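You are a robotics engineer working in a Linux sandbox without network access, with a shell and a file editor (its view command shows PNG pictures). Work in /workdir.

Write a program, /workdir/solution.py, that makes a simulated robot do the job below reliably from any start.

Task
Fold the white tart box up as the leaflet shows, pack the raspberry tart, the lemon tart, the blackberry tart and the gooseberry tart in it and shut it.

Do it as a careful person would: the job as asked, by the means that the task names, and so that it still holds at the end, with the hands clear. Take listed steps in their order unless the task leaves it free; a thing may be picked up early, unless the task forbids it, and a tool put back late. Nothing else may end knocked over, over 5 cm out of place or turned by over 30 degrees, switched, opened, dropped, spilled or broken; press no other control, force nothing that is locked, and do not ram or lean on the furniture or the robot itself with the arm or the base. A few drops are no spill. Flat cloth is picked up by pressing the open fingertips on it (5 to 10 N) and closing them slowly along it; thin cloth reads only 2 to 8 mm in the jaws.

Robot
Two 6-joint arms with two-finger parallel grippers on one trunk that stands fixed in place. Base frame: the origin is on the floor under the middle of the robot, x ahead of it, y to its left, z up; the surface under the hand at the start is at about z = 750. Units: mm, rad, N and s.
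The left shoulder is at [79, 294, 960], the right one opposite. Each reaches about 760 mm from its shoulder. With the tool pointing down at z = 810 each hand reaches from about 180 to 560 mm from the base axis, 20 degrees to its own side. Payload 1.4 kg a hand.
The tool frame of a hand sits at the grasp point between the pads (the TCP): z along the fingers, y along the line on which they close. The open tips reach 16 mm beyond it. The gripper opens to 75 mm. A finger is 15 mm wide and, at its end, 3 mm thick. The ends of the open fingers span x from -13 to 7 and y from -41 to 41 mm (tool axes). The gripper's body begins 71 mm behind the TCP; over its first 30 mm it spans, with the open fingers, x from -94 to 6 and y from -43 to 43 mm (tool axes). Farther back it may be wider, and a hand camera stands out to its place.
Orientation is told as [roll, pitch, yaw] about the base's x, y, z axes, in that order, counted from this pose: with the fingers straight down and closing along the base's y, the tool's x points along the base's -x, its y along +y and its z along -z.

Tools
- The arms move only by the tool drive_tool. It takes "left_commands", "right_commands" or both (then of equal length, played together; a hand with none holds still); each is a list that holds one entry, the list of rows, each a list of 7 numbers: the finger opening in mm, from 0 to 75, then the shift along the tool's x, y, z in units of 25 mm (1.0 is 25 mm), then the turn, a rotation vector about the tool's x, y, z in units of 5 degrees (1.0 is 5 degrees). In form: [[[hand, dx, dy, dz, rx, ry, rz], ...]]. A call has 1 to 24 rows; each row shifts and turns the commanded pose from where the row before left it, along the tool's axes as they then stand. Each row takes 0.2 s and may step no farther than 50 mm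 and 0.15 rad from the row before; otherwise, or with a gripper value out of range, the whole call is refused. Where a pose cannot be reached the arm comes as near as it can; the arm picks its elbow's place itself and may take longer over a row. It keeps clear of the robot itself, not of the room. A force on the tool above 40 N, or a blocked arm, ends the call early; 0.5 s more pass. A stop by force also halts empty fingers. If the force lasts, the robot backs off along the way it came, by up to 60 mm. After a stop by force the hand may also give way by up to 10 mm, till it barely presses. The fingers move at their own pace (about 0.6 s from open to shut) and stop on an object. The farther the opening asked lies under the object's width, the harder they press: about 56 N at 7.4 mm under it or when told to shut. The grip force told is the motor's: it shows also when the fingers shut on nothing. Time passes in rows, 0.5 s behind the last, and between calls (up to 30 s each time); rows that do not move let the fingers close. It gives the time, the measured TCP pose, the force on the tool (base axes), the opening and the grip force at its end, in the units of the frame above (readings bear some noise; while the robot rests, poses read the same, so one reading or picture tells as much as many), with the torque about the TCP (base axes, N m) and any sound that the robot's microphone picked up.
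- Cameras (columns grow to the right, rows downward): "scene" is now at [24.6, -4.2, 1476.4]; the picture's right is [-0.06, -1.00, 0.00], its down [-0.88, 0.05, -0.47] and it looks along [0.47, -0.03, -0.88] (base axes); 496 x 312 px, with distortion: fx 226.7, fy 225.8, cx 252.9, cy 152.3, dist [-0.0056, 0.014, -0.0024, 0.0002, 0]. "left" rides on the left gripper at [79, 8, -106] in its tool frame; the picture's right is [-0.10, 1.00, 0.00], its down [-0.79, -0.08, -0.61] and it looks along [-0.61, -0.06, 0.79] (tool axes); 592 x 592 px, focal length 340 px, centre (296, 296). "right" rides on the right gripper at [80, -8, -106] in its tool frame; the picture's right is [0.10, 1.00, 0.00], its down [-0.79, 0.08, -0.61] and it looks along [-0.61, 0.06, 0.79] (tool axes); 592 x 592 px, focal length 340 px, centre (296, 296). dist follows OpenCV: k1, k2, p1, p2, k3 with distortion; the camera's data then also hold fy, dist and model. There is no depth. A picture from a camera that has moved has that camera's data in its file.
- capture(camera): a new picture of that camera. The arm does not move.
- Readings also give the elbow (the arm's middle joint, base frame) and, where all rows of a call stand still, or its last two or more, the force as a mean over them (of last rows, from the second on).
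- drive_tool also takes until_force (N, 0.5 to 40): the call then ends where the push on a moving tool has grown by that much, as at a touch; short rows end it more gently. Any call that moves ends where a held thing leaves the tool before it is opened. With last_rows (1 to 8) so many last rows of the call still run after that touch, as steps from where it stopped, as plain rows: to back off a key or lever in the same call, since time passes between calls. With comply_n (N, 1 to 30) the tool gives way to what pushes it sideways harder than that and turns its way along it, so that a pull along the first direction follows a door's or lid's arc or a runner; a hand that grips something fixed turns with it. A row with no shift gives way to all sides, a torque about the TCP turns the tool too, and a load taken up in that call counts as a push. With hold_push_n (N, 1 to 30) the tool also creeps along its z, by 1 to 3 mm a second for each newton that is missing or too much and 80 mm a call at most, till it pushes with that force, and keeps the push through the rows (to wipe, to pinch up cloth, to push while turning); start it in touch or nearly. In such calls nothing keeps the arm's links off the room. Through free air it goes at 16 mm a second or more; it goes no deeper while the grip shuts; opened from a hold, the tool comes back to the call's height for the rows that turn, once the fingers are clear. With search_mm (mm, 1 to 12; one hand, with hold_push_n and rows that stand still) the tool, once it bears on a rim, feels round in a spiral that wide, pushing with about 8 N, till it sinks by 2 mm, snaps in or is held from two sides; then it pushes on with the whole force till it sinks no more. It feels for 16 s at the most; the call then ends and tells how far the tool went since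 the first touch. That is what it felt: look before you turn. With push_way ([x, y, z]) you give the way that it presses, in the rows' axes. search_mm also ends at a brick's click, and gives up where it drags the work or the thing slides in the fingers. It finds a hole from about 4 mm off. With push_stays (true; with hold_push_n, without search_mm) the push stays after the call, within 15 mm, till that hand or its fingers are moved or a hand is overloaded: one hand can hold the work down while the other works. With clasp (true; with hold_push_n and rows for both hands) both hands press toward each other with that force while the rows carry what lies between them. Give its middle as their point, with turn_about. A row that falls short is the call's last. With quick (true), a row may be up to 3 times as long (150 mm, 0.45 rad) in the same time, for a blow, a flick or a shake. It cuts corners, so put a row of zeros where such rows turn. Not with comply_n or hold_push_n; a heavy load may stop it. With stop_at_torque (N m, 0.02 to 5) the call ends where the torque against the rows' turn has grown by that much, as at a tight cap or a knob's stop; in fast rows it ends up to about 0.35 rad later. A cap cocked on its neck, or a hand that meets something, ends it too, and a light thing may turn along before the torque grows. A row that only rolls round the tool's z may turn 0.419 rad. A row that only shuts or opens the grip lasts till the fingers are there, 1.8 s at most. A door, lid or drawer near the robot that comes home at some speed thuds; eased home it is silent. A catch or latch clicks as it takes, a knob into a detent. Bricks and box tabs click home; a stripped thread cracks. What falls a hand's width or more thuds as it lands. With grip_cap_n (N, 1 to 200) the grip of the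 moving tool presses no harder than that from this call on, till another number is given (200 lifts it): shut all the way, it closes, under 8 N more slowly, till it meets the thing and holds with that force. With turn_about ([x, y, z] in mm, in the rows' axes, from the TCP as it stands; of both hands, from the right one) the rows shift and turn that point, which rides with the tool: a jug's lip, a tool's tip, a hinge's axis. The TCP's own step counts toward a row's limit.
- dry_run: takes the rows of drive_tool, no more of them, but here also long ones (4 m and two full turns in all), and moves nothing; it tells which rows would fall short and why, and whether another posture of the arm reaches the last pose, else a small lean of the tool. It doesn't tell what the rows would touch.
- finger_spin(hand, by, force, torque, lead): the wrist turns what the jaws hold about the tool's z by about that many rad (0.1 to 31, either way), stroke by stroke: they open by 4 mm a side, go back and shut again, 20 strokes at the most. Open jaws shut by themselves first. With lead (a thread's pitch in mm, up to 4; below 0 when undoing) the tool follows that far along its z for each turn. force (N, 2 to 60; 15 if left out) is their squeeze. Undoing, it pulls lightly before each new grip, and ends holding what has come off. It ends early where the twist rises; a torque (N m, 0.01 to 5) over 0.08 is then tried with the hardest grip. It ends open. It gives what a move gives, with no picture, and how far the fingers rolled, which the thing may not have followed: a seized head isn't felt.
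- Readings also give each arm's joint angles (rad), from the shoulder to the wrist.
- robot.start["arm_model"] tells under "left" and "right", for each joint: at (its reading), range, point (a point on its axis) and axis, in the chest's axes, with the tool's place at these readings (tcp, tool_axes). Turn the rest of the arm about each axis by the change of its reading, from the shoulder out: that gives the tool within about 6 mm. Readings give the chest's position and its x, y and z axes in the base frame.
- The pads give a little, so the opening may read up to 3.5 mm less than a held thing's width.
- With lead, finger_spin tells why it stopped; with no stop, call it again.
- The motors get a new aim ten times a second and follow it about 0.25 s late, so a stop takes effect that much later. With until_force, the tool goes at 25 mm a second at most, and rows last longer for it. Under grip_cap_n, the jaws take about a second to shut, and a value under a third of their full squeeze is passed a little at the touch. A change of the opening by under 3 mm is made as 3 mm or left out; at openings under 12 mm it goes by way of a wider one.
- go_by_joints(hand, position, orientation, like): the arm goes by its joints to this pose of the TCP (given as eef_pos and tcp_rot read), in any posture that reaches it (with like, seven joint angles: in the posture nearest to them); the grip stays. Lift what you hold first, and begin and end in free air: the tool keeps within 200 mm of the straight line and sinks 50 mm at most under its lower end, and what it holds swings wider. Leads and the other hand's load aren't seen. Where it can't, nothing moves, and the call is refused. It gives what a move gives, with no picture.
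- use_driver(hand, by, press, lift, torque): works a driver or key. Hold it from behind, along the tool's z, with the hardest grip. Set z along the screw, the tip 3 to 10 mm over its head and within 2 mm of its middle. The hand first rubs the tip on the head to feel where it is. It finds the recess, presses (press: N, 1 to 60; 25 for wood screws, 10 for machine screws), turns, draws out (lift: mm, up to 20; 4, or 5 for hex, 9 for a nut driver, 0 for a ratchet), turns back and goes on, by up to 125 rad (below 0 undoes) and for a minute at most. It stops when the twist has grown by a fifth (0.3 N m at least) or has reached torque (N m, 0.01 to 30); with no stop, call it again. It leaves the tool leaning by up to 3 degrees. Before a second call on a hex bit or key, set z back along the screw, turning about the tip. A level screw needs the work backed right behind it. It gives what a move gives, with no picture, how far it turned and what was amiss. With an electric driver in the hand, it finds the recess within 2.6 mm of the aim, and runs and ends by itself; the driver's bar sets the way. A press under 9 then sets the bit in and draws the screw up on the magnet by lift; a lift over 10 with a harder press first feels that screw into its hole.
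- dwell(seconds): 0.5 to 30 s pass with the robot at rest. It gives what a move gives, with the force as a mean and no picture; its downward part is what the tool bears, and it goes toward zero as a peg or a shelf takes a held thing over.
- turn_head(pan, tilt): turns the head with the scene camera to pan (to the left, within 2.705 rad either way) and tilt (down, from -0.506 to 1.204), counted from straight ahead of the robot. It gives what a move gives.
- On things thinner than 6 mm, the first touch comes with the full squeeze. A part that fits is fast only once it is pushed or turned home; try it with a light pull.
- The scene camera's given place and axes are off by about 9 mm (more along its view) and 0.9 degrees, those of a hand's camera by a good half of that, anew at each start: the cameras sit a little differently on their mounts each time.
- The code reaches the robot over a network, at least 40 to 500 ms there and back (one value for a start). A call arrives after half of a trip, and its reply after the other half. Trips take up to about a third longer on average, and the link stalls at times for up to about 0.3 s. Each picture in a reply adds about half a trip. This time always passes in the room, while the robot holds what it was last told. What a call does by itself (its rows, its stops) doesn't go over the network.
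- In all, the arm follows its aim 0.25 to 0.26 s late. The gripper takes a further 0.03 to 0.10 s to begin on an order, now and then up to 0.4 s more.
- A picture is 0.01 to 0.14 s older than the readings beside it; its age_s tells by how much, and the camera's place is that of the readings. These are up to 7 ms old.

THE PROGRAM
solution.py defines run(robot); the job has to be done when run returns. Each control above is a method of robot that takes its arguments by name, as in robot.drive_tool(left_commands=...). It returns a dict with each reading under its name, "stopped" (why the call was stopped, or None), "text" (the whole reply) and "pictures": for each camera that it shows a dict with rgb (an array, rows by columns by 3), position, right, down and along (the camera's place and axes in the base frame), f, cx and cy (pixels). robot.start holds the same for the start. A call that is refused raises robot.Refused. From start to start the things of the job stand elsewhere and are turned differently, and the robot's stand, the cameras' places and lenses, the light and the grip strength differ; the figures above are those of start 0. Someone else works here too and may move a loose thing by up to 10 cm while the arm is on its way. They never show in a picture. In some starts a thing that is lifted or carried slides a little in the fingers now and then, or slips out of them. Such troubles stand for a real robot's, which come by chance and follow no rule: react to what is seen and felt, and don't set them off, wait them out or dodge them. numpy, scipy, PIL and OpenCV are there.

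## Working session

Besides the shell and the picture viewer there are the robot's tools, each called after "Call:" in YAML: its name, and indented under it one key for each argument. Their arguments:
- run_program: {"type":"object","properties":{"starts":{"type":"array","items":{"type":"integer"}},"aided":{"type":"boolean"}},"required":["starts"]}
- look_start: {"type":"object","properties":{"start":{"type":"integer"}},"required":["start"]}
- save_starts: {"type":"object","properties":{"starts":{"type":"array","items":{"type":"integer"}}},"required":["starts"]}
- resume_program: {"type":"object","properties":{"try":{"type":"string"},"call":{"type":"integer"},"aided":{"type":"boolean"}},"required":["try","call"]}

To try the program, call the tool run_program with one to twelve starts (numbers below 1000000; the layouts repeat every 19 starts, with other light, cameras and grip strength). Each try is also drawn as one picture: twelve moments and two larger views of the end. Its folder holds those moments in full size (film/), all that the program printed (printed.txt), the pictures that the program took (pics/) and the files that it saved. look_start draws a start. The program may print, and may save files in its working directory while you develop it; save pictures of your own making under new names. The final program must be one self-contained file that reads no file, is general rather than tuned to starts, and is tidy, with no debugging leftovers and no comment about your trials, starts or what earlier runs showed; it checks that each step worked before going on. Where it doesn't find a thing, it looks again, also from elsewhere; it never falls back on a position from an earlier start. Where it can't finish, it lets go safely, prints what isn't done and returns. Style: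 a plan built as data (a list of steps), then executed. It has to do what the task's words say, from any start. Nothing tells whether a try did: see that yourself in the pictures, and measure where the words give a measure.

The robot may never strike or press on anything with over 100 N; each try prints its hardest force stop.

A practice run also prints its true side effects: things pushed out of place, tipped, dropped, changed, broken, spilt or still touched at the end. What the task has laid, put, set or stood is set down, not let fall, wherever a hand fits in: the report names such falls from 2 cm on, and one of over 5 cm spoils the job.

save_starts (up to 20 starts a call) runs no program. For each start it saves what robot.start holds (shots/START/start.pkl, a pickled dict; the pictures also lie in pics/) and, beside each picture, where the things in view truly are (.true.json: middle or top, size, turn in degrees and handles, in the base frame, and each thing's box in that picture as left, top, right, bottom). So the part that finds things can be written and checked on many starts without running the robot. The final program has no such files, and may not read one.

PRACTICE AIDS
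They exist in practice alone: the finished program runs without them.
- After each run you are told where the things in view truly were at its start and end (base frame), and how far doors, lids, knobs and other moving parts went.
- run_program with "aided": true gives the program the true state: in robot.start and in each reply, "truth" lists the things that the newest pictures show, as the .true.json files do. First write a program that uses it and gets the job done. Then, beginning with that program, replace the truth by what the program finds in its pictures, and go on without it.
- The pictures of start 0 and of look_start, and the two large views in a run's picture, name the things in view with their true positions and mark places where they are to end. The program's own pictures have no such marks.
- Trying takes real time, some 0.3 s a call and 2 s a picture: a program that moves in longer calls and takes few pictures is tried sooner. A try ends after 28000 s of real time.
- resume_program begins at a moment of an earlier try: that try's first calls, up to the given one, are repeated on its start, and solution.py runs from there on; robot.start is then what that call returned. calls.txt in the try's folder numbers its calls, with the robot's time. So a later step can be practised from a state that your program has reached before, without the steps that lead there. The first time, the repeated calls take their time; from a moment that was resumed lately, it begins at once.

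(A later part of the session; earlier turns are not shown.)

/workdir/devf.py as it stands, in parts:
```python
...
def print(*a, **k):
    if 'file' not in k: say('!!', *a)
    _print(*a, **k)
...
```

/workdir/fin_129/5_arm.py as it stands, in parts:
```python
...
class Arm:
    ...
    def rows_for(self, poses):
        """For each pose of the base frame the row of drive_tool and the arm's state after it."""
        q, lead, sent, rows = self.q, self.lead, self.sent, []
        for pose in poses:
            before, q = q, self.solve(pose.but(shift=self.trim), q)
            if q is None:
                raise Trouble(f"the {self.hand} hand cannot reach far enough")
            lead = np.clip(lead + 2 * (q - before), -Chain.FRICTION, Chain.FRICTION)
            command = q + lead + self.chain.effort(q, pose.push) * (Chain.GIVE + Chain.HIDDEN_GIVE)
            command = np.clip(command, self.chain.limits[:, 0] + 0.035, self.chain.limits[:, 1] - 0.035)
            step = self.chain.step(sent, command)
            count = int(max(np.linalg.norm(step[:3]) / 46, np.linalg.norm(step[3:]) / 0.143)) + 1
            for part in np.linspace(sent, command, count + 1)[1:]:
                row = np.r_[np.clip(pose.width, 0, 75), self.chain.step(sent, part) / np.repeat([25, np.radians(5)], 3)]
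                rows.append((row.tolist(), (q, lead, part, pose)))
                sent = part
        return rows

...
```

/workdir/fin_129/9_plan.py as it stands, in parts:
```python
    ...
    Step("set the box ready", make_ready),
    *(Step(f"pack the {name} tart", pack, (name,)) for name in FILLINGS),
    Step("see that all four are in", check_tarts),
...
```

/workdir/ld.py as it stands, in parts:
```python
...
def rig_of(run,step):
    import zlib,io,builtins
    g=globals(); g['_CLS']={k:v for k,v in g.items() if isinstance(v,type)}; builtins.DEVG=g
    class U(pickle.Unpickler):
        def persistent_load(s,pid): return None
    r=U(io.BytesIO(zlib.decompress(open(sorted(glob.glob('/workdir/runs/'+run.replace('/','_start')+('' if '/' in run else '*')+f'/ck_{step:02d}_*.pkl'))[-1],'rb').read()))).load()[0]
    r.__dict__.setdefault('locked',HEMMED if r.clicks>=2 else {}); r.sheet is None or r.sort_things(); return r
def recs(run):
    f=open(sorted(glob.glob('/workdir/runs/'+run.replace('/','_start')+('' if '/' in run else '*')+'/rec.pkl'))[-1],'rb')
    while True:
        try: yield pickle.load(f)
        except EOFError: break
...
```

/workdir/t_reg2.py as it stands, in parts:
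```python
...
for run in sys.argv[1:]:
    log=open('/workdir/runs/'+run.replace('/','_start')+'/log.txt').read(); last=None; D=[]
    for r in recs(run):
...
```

```bash
cd /workdir; cat > t_grip.py <<'E'
from ld import *
import re
for run in sys.argv[1:]:
    log=open('/workdir/runs/'+run.replace('/','_start')+'/log.txt').read()
    R={r['n']:r for r in recs(run) if 'r' in r}
    for part in re.split(r'(?m)^== ',log):
        if ' pack the' not in part[:20]: continue
        for m in re.finditer(r'(?m)^ #(\d+) ([lr]) g\[-?\d+,-?\d+,(\d|1[0-4])\] e\S+ w6[6-9]',part):
            n=int(m[1]); h='left' if m[2]=='l' else 'right'; s=''
            for k in range(n+1,n+14):
                r=R.get(k,{}).get('r')
                if not r: continue
                if r[h+'_width']>55: break
                t=f"{r[h+'_width']:.1f}/{r[h+'_gripper_force']:.1f}"+('!' if r['stopped'] else '')
                if R[k]['control']=='drive_tool': s+=' '+t
            print(run,part.split()[3][:4],m[2],' '.join(s.split()[:6]))
E
python3 t_grip.py $(for s in 60 62 74 58 76 78 83 84 86 88 91 94; do echo 129/$s; done) 128/58 128/57 128/73
```

```text
129/60 rasp l 46.7/2.2 46.7/2.4 46.7/2.6 46.7/2.1 46.7/2.2 46.7/2.2
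129/60 lemo l 46.7/1.9 46.7/2.0 46.7/2.2 46.7/2.3 46.7/1.9 46.7/2.6
129/60 blac l 46.4/2.0 46.4/2.1 46.4/2.6 46.4/2.4 46.4/2.1 46.4/3.0
129/60 goos l 46.7/1.9 46.7/2.3 46.7/2.3 46.7/2.2 46.7/2.5 46.7/1.7
129/62 rasp l 46.0/2.5! 46.2/2.5 46.2/2.5 46.2/1.8 46.2/2.1 46.2/1.7
129/62 lemo l 47.5/1.5 47.5/2.0 47.5/2.0 47.5/1.8 47.5/1.0 47.5/1.9
129/62 blac r 46.5/1.9! 46.5/2.4 46.5/1.5 46.5/1.9 46.5/1.9 46.5/2.0
129/62 goos l 46.8/2.5! 46.5/1.9 46.5/2.0 46.5/2.1 46.5/2.4 46.5/2.0
129/74 rasp l 46.7/2.7 46.7/2.9 46.7/2.7 46.7/2.2 46.6/2.4 46.6/2.7
129/74 lemo l 46.6/2.7 46.4/2.8 46.4/2.4 46.4/3.0 46.4/3.2 46.4/2.3
129/74 blac l 47.6/1.2 47.6/2.4 47.6/1.9 47.6/2.2 47.6/1.7 47.6/2.2
129/74 goos l 45.4/3.5! 45.4/3.6 45.4/3.6 45.4/3.1 45.4/3.8 45.4/3.5
129/58 rasp r 46.2/1.9! 46.2/2.2 46.2/1.9 46.2/1.6 46.2/2.2! 46.2/1.2
129/58 rasp r 46.2/2.0! 46.2/2.2 46.2/2.1 46.2/2.3 46.2/2.2 46.2/2.1
129/58 lemo l 46.6/2.4 46.6/2.3 46.4/2.2 46.4/2.2 46.4/3.0 46.4/2.1
129/58 goos l 46.2/2.1 46.2/2.3 46.2/2.0 46.2/2.2 46.2/2.0 46.2/2.1
129/76 rasp r 46.0/1.5! 46.0/1.0 42.9/1.4! 42.8/1.2 42.8/1.0 42.8/1.1
129/76 lemo l 46.6/3.0 46.6/2.8 46.6/2.3 46.6/2.6 46.6/2.9 46.6/2.4
129/76 blac l 46.4/2.9 46.4/2.8 46.4/2.2 46.4/2.7 46.4/2.8 46.4/3.1
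129/76 goos l 47.5/1.7 47.5/2.3 47.5/2.0 47.5/1.6 47.5/1.6 47.5/2.8
129/78 rasp l 46.7/2.2 46.7/2.0 46.7/2.3 46.7/2.5 46.7/2.4 46.5/2.5
129/78 lemo l 47.3/1.7 47.3/1.6 47.3/1.5 47.3/2.0 47.3/1.7 47.3/1.8
129/83 rasp r 46.5/2.5 46.5/2.6 46.5/2.2 46.5/2.9 46.5/2.5 46.5/2.2
129/83 lemo l 46.0/7.8! 46.2/2.7 46.2/3.0 46.2/2.9 46.2/2.7 46.2/2.9
129/83 blac r 47.5/1.9 47.5/1.7 47.5/2.2 47.5/1.4 47.5/1.7 47.5/2.0
129/83 goos l 47.5/1.3 47.5/1.8 47.5/2.4 47.5/2.0 47.5/2.2 47.5/1.7
129/84 rasp l 47.5/2.3 47.5/2.3 47.5/2.2 47.5/1.7 47.5/2.1 47.5/1.6
129/84 lemo l 48.0/1.7 48.0/2.0 48.0/1.6 48.0/1.3 48.0/2.0 48.0/1.9
129/84 blac l 47.5/1.6 47.5/1.9 47.5/1.9 47.5/2.3 47.5/2.3 47.5/2.0
129/84 goos l 48.0/1.6 48.0/1.9 48.0/2.0 48.0/2.0 48.0/2.0 48.0/1.9
129/86 rasp l 47.4/1.1 47.4/2.5 47.4/1.3 47.4/1.6 47.4/2.0 47.4/1.5
129/86 lemo l 48.0/1.9 48.0/1.6 48.0/1.5 48.0/2.1 48.0/2.1 48.0/1.6
129/86 lemo l 47.4/1.9 47.4/1.6 47.4/2.0 47.4/2.2 47.4/1.8 47.4/1.5
129/86 blac l 48.0/1.4 48.0/1.8 48.0/1.8 48.0/2.6 48.0/1.5 48.0/1.9
129/86 blac l 47.7/1.9 47.7/2.0 47.7/1.8 47.7/2.1 47.7/2.0 47.7/2.0
129/86 goos l 45.6/2.9! 45.6/2.2 45.6/3.1 45.6/2.7 45.6/2.2 45.6/2.9
129/86 goos l 48.0/2.1 48.0/1.7 48.0/1.8 48.0/2.4 48.0/1.9 48.0/1.7
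129/88 rasp l 47.9/1.4 47.9/1.5 47.9/1.8 47.9/1.5 47.9/1.4 47.9/1.8
129/88 lemo l 47.5/1.6 47.5/1.3 47.5/1.6 47.5/1.9 47.5/2.0 47.5/2.2
129/88 blac r 47.5/1.2 47.5/1.6 47.5/1.5 47.5/2.3 47.5/1.7 47.5/1.5
129/88 goos l 48.3/2.0 47.9/1.5 47.9/1.2 47.9/1.6 47.9/2.1 47.9/1.1
129/91 rasp r 46.6/2.8 46.6/2.4 46.6/3.1 46.6/2.5 46.6/2.3 46.6/3.0
129/91 lemo r 48.0/2.2 48.0/2.1 48.0/1.7 48.0/1.8 48.0/1.9 48.0/2.0
129/91 blac r 47.5/1.5 47.5/2.1 47.5/2.5 47.5/2.1 47.5/2.0 47.5/2.1
129/91 goos r 47.0/2.1 47.0/2.5 47.0/1.9 47.0/2.7 47.0/2.2 47.0/2.4
129/94 rasp r 47.9/1.7 47.9/2.0 47.9/1.7 47.9/1.7 47.9/1.3 47.9/1.7
129/94 lemo r 47.6/1.5 47.6/2.4 47.6/2.4 47.6/2.1 47.6/1.8 47.6/1.6
129/94 blac l 47.9/2.8 46.9/0.0!
129/94 blac l 46.2/2.0 46.2/2.0 46.2/2.3 46.2/2.5 46.2/2.6 46.2/2.4
129/94 goos r 47.3/2.6 47.3/2.5 47.3/2.4 47.3/1.8 47.3/1.8 47.3/2.1
128/58 rasp r 42.8/5.0! 42.8/4.8 42.8/5.0 42.8/5.1 42.8/5.3 42.8/4.9
128/58 lemo l 46.4/2.5 46.2/2.1 46.2/1.9 46.2/2.1 46.2/1.3 46.2/2.0
128/58 blac r 43.0/1.6! 42.8/0.7
128/58 blac l 41.6/2.2! 41.6/2.0 41.6/2.2 41.6/2.1 41.6/1.8 41.6/2.0
128/58 goos l 45.6/3.0 45.6/3.0 45.6/2.4 45.6/2.4 45.6/2.5 45.6/2.5
128/57 rasp r 46.4/3.7 46.4/2.1 46.4/2.6 46.4/2.3 46.4/2.9 46.4/2.5
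128/57 lemo l 46.1/2.6 46.1/3.1 46.1/2.6 46.1/2.9 46.1/2.5 46.1/3.0
128/57 blac l 46.1/3.3 46.1/2.9 46.1/3.2 46.1/3.4 46.1/3.9 46.1/2.9
128/57 goos l 44.1/0.1
128/57 goos l 46.7/2.2 46.7/2.0 46.7/2.4 46.7/2.3 46.7/2.3 46.7/3.0
128/73 rasp l 46.6/2.1 46.6/2.9 46.6/2.6 46.6/2.5 46.6/2.5 46.6/2.9
128/73 lemo l 45.7/3.2 45.7/3.2 41.0/0.0!
128/73 lemo r 47.5/2.0 47.5/2.5 47.5/2.2 47.5/2.0 47.5/2.8 47.5/2.4
128/73 blac l 46.1/3.2 46.1/3.3 46.1/3.1 46.1/3.2 46.1/3.4 46.1/3.5
128/73 goos l 46.1/3.2 46.1/2.8 46.1/3.5 46.1/3.1 46.1/3.2 46.1/2.9
```

```bash
cd /workdir; sed -n '/^== 21/,$p' runs/129_start76/log.txt | ./F | head -150
```

```text
== 21 shut the lid #515 t1446 B[424,-98,-10] BW30 FL69 FWg100 LID-2 NW94
* choose right comfort40 cost0 z[42,59,-69] x[-64,73,24] at[-16,-12,95] 
* choose right comfort40 cost0 z[42,59,-69] x[-64,73,24] at[-16,-12,95] 
* choose right comfort40 cost0 z[42,59,-69] x[-64,73,24] at[-16,-12,95] 
* choose right comfort40 cost2 z[42,66,-62] x[-64,70,31] at[-16,-12,95] 
* choose right comfort40 cost0 z[42,59,-69] x[-64,73,24] at[-16,-12,95] 
* choose right comfort40 cost7 z[42,66,-62] x[-64,70,31] at[-16,-12,95] 
* choose right comfort40 cost0 z[42,59,-69] x[-64,73,24] at[-16,-12,95] 
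* choose right comfort40 cost3 z[42,66,-62] x[-64,70,31] at[-16,-12,95] 
* choose right comfort40 cost0 z[42,59,-69] x[-64,73,24] at[-16,-12,95] 
* choose right comfort40 cost0 z[42,59,-69] x[-64,73,24] at[-16,-12,95] 
* choose right comfort40 cost0 z[42,59,-69] x[-64,73,24] at[-16,-12,95] 
* choose left comfort33 cost4 z[0,-71,-71] x[-100,0,0] at[0,96,34] 
* choose right comfort80 cost0 z[0,57,-82] x[0,-82,-57] at[0,-95,48] 
 #516 r g[-140,-326,180] e[-2,2,1] w74.8 G0 F[4,0,3] B[424,-98,-10] BW30 FL69 FWg100 LID-2 NW94
 #517 l g[0,111,64] e[1,2,1] w0.0 G43 F[-5,1,1] B[424,-98,-10] BW30 FL69 FWg100 LID-2 NW94
 #518 l g[0,96,34] e[2,1,1] w0.0 G43 F[3,0,0] B[424,-98,-10] BW30 FL69 FWg100 LID-2 NW94
 #520 r g[-21,-326,78] e[-3,2,1] w0.0 G38 F[0,-2,-2] B[424,-98,-10] BW30 FL69 FWg100 LID-2 NW94
 #522 r g[-10,-64,200] e[-1,-1,0] w0.0 G38 F[0,-1,-3] B[424,-98,-10] BW30 FL69 FWg100 LID11 NW94
 #523 r g[-12,-27,164] e[-2,0,0] w0.0 G38 F[0,-1,4] B[425,-94,-10] BW30 FL69 FWg100 LID30 NW94
 #524 r g[-14,-15,121] e[-1,1,2] w0.0 G39 F[0,-1,4] B[425,-94,-10] BW90 FL69 FWg99 LID47 NW94
 #525 r g[-16,-12,95] e[0,2,3] w0.0 G38 F[-1,-1,2] B[425,-94,-10] BW90 FL69 FWg99 LID61 NW94
 #526 l g[0,141,54] e[2,1,-2] w0.0 G43 F[1,-1,-3] B[425,-94,-10] BW90 FL69 FWg99 LID61 NW94
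 #527 l g[0,76,150] e[0,-1,2] w73.8 G0 F[-7,5,-1] B[425,-94,-10] BW90 FL69 FWg99 LID61 NW94
 #528 l g[0,76,110] e[0,2,-1] w73.8 G0 F[9,-5,1] B[425,-94,-10] BW90 FL69 FWg99 LID65 NW94
 #529 r g[-16,-42,125] e[3,1,3] w0.0 G38 F[-1,1,-3] B[425,-94,-10] BW90 FL69 FWg99 LID65 NW94
 #530 r g[0,-130,78] e[-2,0,1] w49.8 G0 F[-5,0,1] B[425,-94,-10] BW90 FL69 FWg99 LID65 NW94
 #531 r g[0,-95,48] e[-1,1,2] w49.8 G0 F[-4,-2,1] B[425,-94,-10] BW90 FL69 FWg99 LID65 NW94
 #532 l g[0,40,96] e[-1,-1,0] w55.8 G2 F[-8,11,1] B[425,-94,-10] BW85 FL115 FWg99 LID72 NW94
 #533 r g[0,-95,48] e[1,8,5] w49.6 G0 F[0,-9,5] B[424,-94,-10] BW90 FL114 FWg99 LID67 NW94
 #534 l g[0,35,96] e[-1,8,0] w55.9 G4 F[-8,13,1] B[424,-94,-10] BW90 FL114 FWg99 LID66 NW94
 #535 l g[0,53,61] e[-3,-3,-3] w59.1 G1 F[6,-2,0] B[423,-99,-10] BW87 FL93 FWg99 LID86 NW94
 #536 l g[0,53,61] e[-3,-3,-1] w58.9 G1 F[6,-4,-1] B[423,-101,-10] BW87 FL91 FWg99 LID86 NW94
 #537 r g[0,-95,48] e[5,23,11] w49.6 G0 F[-2,2,4] B[423,-101,-10] BW87 FL91 FWg99 LID86 NW94
 #538 l g[0,65,55] e[2,-1,4] w74.0 G0 F[2,-1,2] B[423,-101,-10] BW87 FL89 FWg99 LID90 NW94
 #539 r g[0,-130,78] e[-1,4,1] w49.8 G0 F[1,2,-2] B[415,-131,-10] BW87 FL89 FWg99 LID91 NW94
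 #540 l g[0,65,105] e[1,1,4] w74.0 G0 F[-7,5,-1] B[415,-131,-10] BW87 FL89 FWg99 LID91 NW94
 #542 l g[-282,461,180] e[1,0,1] w74.0 G0 F[3,0,1] B[415,-131,-10] BW87 FL89 FWg99 LID91 NW94
 #543 r g[-140,-326,180] e[-3,2,0] w74.8 G0 F[3,0,-1] B[415,-131,-10] BW87 FL89 FWg99 LID91 NW94
 #545 r g[-177,-73,203] e[-2,0,1] w74.8 G0 F[2,0,2] B[415,-131,-10] BW87 FL89 FWg99 LID91 NW94
= #546 hand r14 share0.88 len740 moved[2,-6,0] err[-4,-11,-1] cam[0,1,2] BW=46/87 LID=0/91 FL=66/89
* see_lid [46,0,66] B[415,-131,-10] BW87 FL89 FWg99 LID91 NW94
!! shut the lid: the flap is not inside the front wall
 #547 r g[-183,-68,206] e[0,1,1] w74.8 G0 F[0,-3,-2] B[415,-131,-10] BW87 FL89 FWg99 LID91 NW94
 #548 r g[-205,-68,270] e[0,3,0] w74.8 G0 F[2,-2,-3] B[415,-131,-10] BW87 FL89 FWg99 LID91 NW94
 #550 r g[-129,-288,180] e[-3,2,1] w74.8 G0 F[-1,0,1] B[415,-131,-10] BW87 FL89 FWg99 LID91 NW94
 #552 r g[-200,-188,248] e[-1,2,0] w74.8 G0 F[1,-2,3] B[415,-131,-10] BW87 FL89 FWg99 LID91 NW94
= #553 hand r14 share0.88 len876 moved[-2,-6,1] err[-7,-11,0] cam[0,1,1] BW=44/87 LID=-2/91 FL=66/89
 #554 r g[0,-185,230] e[-1,0,1] w74.8 G0 F[-4,-2,-3] B[415,-131,-10] BW87 FL89 FWg99 LID91 NW94
= #555 hand r45 share0.79 len860 moved[-2,-4,-1] err[-9,-15,-1] cam[0,0,-1] BW=53/87 LID=-2/91 NW=0/94 FWg=104/99 FL=66/89
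* best_place [406,-146,-11]->[410,-195,36] hint(410, -170, 12) worth[19] space39 17s
* choose right comfort40 cost0 far side al0 lean0 f1 
 #556 r g[87,0,91] e[0,2,2] w55.8 G0 F[-7,-4,0] B[415,-131,-10] BW87 FL89 FWg99 LID91 NW94
= #557 hand r25 share0.88 len592 moved[1,6,1] err[-8,-9,0] cam[0,0,0] BW=53/87 LID=-2/91 NW=0/94 FL=66/89
 #558 r g[87,0,36] e[-2,-2,10] w55.6 G0 F[3,3,17] B[415,-131,-10] BW88 FL84 FWg99 LID94 NW94
 #559 r g[86,0,36] e[-4,-4,10] w1.6 G56 F[2,4,14] B[411,-131,-10] BW88 FL84 FWg99 LID95 NW94
 #560 r g[73,10,36] e[15,1,10] w1.8 G56 F[3,3,10] B[431,-183,33] BW88 FL84 FWg99 LID95 NW94
 #561 r g[88,0,36] e[10,-10,10] w1.8 G56 F[-3,-2,9] B[431,-183,33] BW88 FL84 FWg99 LID95 NW94
 #562 r g[90,0,91] e[1,-1,0] w39.6 G0 F[0,0,-2] B[422,-189,33] BW88 FL84 FWg99 LID95 NW94
 #563 r g[-94,-54,133] e[-1,2,0] w74.5 G0 F[3,-3,0] B[422,-189,33] BW88 FL84 FWg99 LID95 NW94
= #564 hand r45 share0.88 len968 moved[1,10,-4] err[-11,4,-1] cam[0,0,2] BW=50/88 LID=-2/95 NW=0/94 FL=66/84
* choose right comfort18 cost1 near wing al5 lean-12 f1 
 #565 r g[-153,-189,122] e[-1,4,1] w74.5 G0 F[0,0,3] B[422,-189,33] BW88 FL84 FWg99 LID95 NW94
= #566 hand r25 share1.00 len176 moved[-11,-11,-1] err[-22,-7,-2] cam[0,0,1] BW=51/88 LID=-2/95 NW=-0/94 FL=66/84
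 #567 r g[-100,-182,113] e[-1,6,0] w74.5 G0 F[-1,-2,-1] B[422,-189,33] BW88 FL84 FWg99 LID95 NW94
 #568 r g[-100,-182,113] e[0,3,0] w0.0 G43 F[-1,-2,-1] B[422,-189,33] BW88 FL84 FWg99 LID95 NW94
!! shut the lid: the near wing is not in the jaws
 #569 r g[-100,-179,113] e[-1,3,0] w60.4 G0 F[-1,-4,-3] B[422,-189,33] BW88 FL84 FWg99 LID95 NW94
 #570 r g[-144,-184,145] e[0,1,0] w60.4 G0 F[-1,0,-3] B[422,-189,33] BW88 FL84 FWg99 LID95 NW94
 #571 r g[-251,-86,180] e[2,3,1] w75.0 G0 F[2,-3,1] B[422,-189,33] BW88 FL84 FWg99 LID95 NW94
 #573 r g[-153,-160,204] e[-2,1,0] w75.0 G0 F[-1,4,-2] B[422,-189,33] BW88 FL84 FWg99 LID95 NW94
= #574 hand r14 share0.95 len1020 moved[2,11,-1] err[-9,11,-2] cam[0,-1,4] BW=53/88 LID=30/95 NW=0/94 FL=66/84
* best_place [413,-178,31]->[395,-155,0] hint(410, -130, 0) worth[19,16,16,19] space117 
* choose right comfort34 cost1 far side al-20 lean0 f-1 
 #576 r g[87,20,91] e[1,0,2] w55.9 G0 F[-7,1,-1] B[422,-189,33] BW88 FL84 FWg99 LID95 NW94
= #577 hand r25 share0.88 len388 moved[-8,-14,2] err[-17,-3,0] cam[0,1,6] BW=54/88 LID=30/95 NW=0/94 FL=66/84
 #578 r g[87,20,36] e[-3,4,14] w55.9 G0 F[2,-1,23] B[422,-189,33] BW89 FL86 FWg99 LID93 NW94
 #579 r g[86,20,36] e[-1,5,15] w1.6 G56 F[-4,-1,22] B[418,-192,33] BW88 FL85 FWg99 LID94 NW94
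 #580 r g[95,7,36] e[-1,13,15] w2.1 G56 F[1,0,19] B[399,-159,8] BW88 FL85 FWg99 LID94 NW94
 #581 r g[88,20,36] e[-3,11,14] w1.9 G56 F[-4,-2,16] B[402,-154,6]z754 BW88 FL85 FWg99 LID94 NW94
 #582 r g[90,20,91] e[0,3,0] w40.0 G0 F[1,0,-3] B[394,-158,3] BW88 FL86 FWg99 LID94 NW94
 #583 r g[-108,0,133] e[-1,0,1] w75.0 G0 F[3,2,0] B[394,-158,3] BW88 FL86 FWg99 LID94 NW94
= #584 hand r45 share0.88 len676 moved[-2,-4,2] err[-1,-1,-1] cam[0,0,2] BW=50/88 LID=30/94 NW=0/94 FL=66/86
* choose right comfort31 cost0 z[64,50,-58] x[-54,-24,-81] at[-16,-12,95] 
* choose right comfort31 cost2 z[64,56,-52] x[-54,-15,-83] at[-16,-12,95] 
* choose right comfort31 cost0 z[64,50,-58] x[-54,-24,-81] at[-16,-12,95] 
* choose right comfort35 cost2 z[42,59,-69] x[-91,28,-32] at[-16,-12,95] 
* choose right comfort31 cost0 z[64,50,-58] x[-77,42,-49] at[-16,-12,95] 
* choose right comfort35 cost2 z[42,59,-69] x[-91,28,-32] at[-16,-12,95] 
* choose right comfort31 cost0 z[64,50,-58] x[-77,42,-49] at[-16,-12,95] 
* choose right comfort35 cost3 z[42,59,-69] x[-91,28,-32] at[-16,-12,95] 
* choose right comfort31 cost0 z[64,50,-58] x[-54,-24,-81] at[-16,-12,95] 
* choose right comfort31 cost0 z[64,50,-58] x[-77,42,-49] at[-16,-12,95] 
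* choose right comfort31 cost0 z[64,50,-58] x[-77,42,-49] at[-16,-12,95] 
* choose left comfort24 cost4 z[0,-81,-59] x[-100,0,0] at[0,96,34] 
* choose right comfort57 cost0 z[0,71,-71] x[0,71,71] at[0,-95,48] 
 #585 r g[-170,-236,180] e[-1,1,1] w75.0 G0 F[-3,2,-1] B[394,-158,3] BW88 FL86 FWg99 LID94 NW94
 #586 l g[0,111,64] e[0,3,-1] w0.0 G41 F[-4,2,2] B[394,-158,3] BW88 FL86 FWg99 LID94 NW94
 #587 l g[0,96,34] e[1,0,2] w0.0 G41 F[-5,3,2] B[394,-158,3] BW88 FL86 FWg99 LID94 NW94
 #588 r g[-32,-205,195] e[-3,2,1] w0.0 G43 F[0,0,2] B[394,-158,3] BW88 FL86 FWg99 LID94 NW94
 #590 r g[-10,-19,184] e[-1,-1,0] w0.0 G43 F[4,-1,0] B[394,-158,3] BW88 FL86 FWg99 LID94 NW94
 #591 r g[-12,-27,164] e[-2,-1,0] w0.0 G43 F[-1,-1,2] B[394,-158,3] BW88 FL86 FWg99 LID94 NW94
 #592 r g[-14,-15,121] e[-2,-1,0] w0.0 G44 F[0,-2,3] B[394,-158,3] BW88 FL86 FWg99 LID94 NW94
 #593 r g[-16,-12,95] e[-2,0,0] w0.0 G43 F[-1,-1,3] B[394,-158,3] BW88 FL86 FWg99 LID94 NW94
 #594 l g[0,141,54] e[2,0,0] w0.0 G40 F[3,-2,-2] B[394,-158,3] BW88 FL86 FWg99 LID94 NW94
 #595 l g[0,76,150] e[-1,-3,1] w74.1 G0 F[-4,8,-2] B[394,-158,3] BW88 FL86 FWg99 LID94 NW94
 #596 l g[0,76,110] e[0,0,1] w74.1 G0 F[-1,0,1] B[394,-158,3] BW88 FL86 FWg99 LID94 NW94
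 #597 r g[-16,-42,125] e[0,0,2] w0.0 G43 F[0,1,-3] B[394,-158,3] BW88 FL86 FWg99 LID94 NW94
 #598 r g[0,-130,78] e[-2,0,2] w49.9 G0 F[-1,0,2] B[394,-158,3] BW88 FL86 FWg99 LID94 NW94
 #599 r g[0,-95,48] e[-3,0,1] w49.9 G0 F[3,-4,-2] B[394,-154,3] BW88 FL86 FWg99 LID94 NW94
 #600 l g[0,40,96] e[-3,-20,-1] w56.5 G0 F[-5,8,0] B[394,-154,3] BW88 FL86 FWg99 LID94 NW94
 #601 r g[0,-95,48] e[-2,9,9] w49.9 G0 F[1,-2,-1] B[394,-149,3] BW88 FL86 FWg99 LID94 NW94
 #602 l g[0,35,96] e[-3,-23,1] w56.5 G0 F[-1,1,1] B[394,-149,3] BW88 FL86 FWg99 LID94 NW94
 #604 l g[0,22,54] e[-7,-9,4] w56.2 G0 F[-1,-1,12] B[394,-149,3] BW88 FL85 FWg99 LID95 NW94
 #605 l g[0,22,54] e[-8,-9,3] w56.2 G0 F[-4,2,19] B[394,-149,3] BW88 FL85 FWg99 LID95 NW94
 #606 l g[0,22,54] e[-8,-9,3] w56.2 G0 F[-5,4,21] B[394,-149,3] BW88 FL85 FWg99 LID95 NW94
 #607 r g[0,-95,48] e[-1,5,5] w49.9 G0 F[0,-1,0] B[394,-150,3] BW88 FL85 FWg99 LID95 NW94
 #608 l g[0,33,55] e[5,-6,-2] w74.4 G1 F[-2,5,2] B[407,-137,2] BW88 FL86 FWg99 LID94 NW94
 #609 r g[0,-130,78] e[-1,-1,0] w49.9 G0 F[-1,0,-3] B[407,-137,2] BW88 FL86 FWg99 LID94 NW94
 #610 l g[0,33,105] e[1,-1,-4] w74.2 G0 F[-5,10,-1] B[407,-137,2] BW88 FL86 FWg99 LID94 NW94
 #612 l g[-146,564,180] e[1,0,-1] w74.2 G0 F[3,0,1] B[407,-137,2] BW88 FL86 FWg99 LID94 NW94
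 #613 r g[-170,-236,180] e[-2,2,1] w74.8 G0 F[4,-1,0] B[407,-137,2] BW88 FL86 FWg99 LID94 NW94
 #615 r g[-200,-188,249] e[-2,-1,1] w74.8 G0 F[1,1,2] B[407,-137,2] BW88 FL86 FWg99 LID94 NW94
= #616 hand r14 share0.97 len1332 moved[4,-2,1] err[-3,-6,0] cam[0,0,0] BW=63/88 LID=-0/94 NW=-0/94 FL=66/86
* see_lid [63,0,66] B[407,-137,2] BW88 FL86 FWg99 LID94 NW94
!! shut the lid: the flap is not inside the front wall
 #617 r g[-207,-184,251] e[-1,1,2] w74.8 G0 F[0,0,-3] B[407,-137,2] BW88 FL86 FWg99 LID94 NW94
 #618 r g[-227,-195,315] e[33,-32,10] w74.8 G0 F[0,0,-1] B[407,-137,2] BW88 FL86 FWg99 LID94 NW94
 #619 r g[-181,-253,180] e[-3,1,2] w74.8 G0 F[0,-1,1] B[407,-137,2] BW88 FL86 FWg99 LID94 NW94
 #621 r g[-200,-188,249] e[-2,-1,1] w74.8 G0 F[1,0,2] B[407,-137,2] BW88 FL86 FWg99 LID94 NW94
= #622 hand r14 share0.94 len1344 moved[3,-1,1] err[-4,-5,0] cam[0,0,-1] BW=63/88 LID=-0/94 NW=-0/94 FL=66/86
 #623 r g[-45,-80,251] e[-2,-1,2] w74.8 G0 F[-5,-1,-4] B[407,-137,2] BW88 FL86 FWg99 LID94 NW94
= #624 hand r45 share0.88 len592 moved[-3,1,1] err[-7,-4,0] cam[0,0,3] BW=63/88 LID=0/94 NW=116/94 FWg=101/99 FL=66/86
 #625 r g[-159,-188,276] e[-2,0,1] w74.8 G0 F[3,-1,2] B[407,-137,2] BW88 FL86 FWg99 LID94 NW94
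= #626 hand r45 share1.00 len1120 moved[5,-2,-1] err[-2,-6,-1] cam[0,0,0] BW=68/88 LID=0/94 NW=117/94 FL=49/86
* choose right comfort30 cost0 z[64,50,-58] x[-54,-24,-81] at[-16,-12,95] 
* choose right comfort30 cost0 z[64,50,-58] x[-54,83,12] at[-16,-12,95] 
* choose right comfort30 cost0 z[64,50,-58] x[-54,-24,-81] at[-16,-12,95] 
* choose right comfort36 cost2 z[42,59,-69] x[-91,28,-32] at[-16,-12,95] 
* choose right comfort30 cost0 z[64,50,-58] x[-54,83,12] at[-16,-12,95] 
* choose right comfort36 cost2 z[42,59,-69] x[-91,28,-32] at[-16,-12,95] 
* choose right comfort36 cost2 z[42,59,-69] x[-91,28,-32] at[-16,-12,95] 
* choose right comfort36 cost3 z[42,59,-69] x[-91,28,-32] at[-16,-12,95] 
* choose right comfort30 cost0 z[64,50,-58] x[-54,-24,-81] at[-16,-12,95] 
* choose right comfort30 cost0 z[64,50,-58] x[-54,83,12] at[-16,-12,95] 
* choose right comfort30 cost0 z[64,50,-58] x[-54,83,12] at[-16,-12,95] 
* choose left comfort23 cost5 z[34,-76,-55] x[-94,-28,-20] at[0,96,34] 
* choose right comfort72 cost0 z[0,57,-82] x[0,82,57] at[0,-95,48] 
 #627 r g[-180,-254,180] e[-4,1,0] w74.8 G0 F[1,0,2] B[407,-137,2] BW88 FL86 FWg99 LID94 NW94
 #628 l g[0,111,64] e[0,1,-2] w0.0 G37 F[0,1,3] B[407,-137,2] BW88 FL86 FWg99 LID94 NW94
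```

```bash
cd /workdir; wc -l fin/*; cat fin/8_steps.py | sed -n '1,2000p' | grep -n "^def \|^class " 
```

```text
   244 fin/1_chain.py
   137 fin/2_card.py
   340 fin/3_vision.py
   147 fin/4_room.py
   126 fin/5_arm.py
   326 fin/6_rig.py
   219 fin/7_holds.py
   926 fin/8_steps.py
    80 fin/9_plan.py
  2545 total
4:def find_tarts(rig, view):
23:def find_things(rig):
36:def viewpoints(rig, hand):
52:def see_blank(view, box, shape):
65:def calibrate(rig):
99:class Pinch:
127:def pinch_options(rig, sides):
140:def nick(rig, hand, pinch, angle):
169:def bite(rig, hand, pinch, angle):
182:def raise_side(rig, sides):
201:def fold_side(rig, side):
215:def stand_sides(rig, count):
228:def ear_options(rig, ear):
237:def fold_ears(rig, ears):
272:def tipping(first, wall, top):
282:def tip_box(rig, wall, top, side_angle, rest, hint):
303:def on_inner_wall(wall, top, inner, depth):
309:def hemming(slope):
317:def softening(wall, inset):
329:def closing():
341:def seat_tabs(rig):
362:def pin_for_hem(rig):
374:def bend_wall_top(rig):
389:def hem(rig):
417:def raise_back_wall(rig):
421:def fold_flap(rig, name, top, hint):
445:def bend_wing(rig, name):
453:def laying_flat(shape, pinch):
460:def pressing(pinch, angle, press=12):
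469:def rocking_options(rig, grip):
480:def press_wing(rig, name):
531:def at_tart(middle, yaw, lean, width):
537:def tart_options(rig, middle, others, width):
550:def pick_options(rig, name):
566:def place_options(rig, name, picks):
579:def route(pick, place, width=TART_JAWS):
586:def best_route(rig, name):
605:def spot_tarts(rig, hand, near):
613:def follow_tart(rig, hand, name):
625:def holds_tart(rig, hand, least=0.6):
629:def make_ready(rig):
640:def pack(rig, name):
671:def carry_tart(rig, hand, name, pick, place):
697:def set_down(rig, hand, pose):
709:def check_tarts(rig):
726:def slanted(slope, sideways, yaw):
731:def lid_options(rig):
755:def stop_options(rig, hand, spot, slopes, way_in, lids):
768:def tuck_options(rig):
790:def lid_demands(rig):
796:def with_lid(shape, *angles):
800:def see_lid(rig):
829:def lower_lid(rig):
874:def raise_lid(rig, poses):
883:def press_lid(rig):
898:def is_tucked(shape):
902:def mend_lid(rig):
914:def shut_lid(rig):
```

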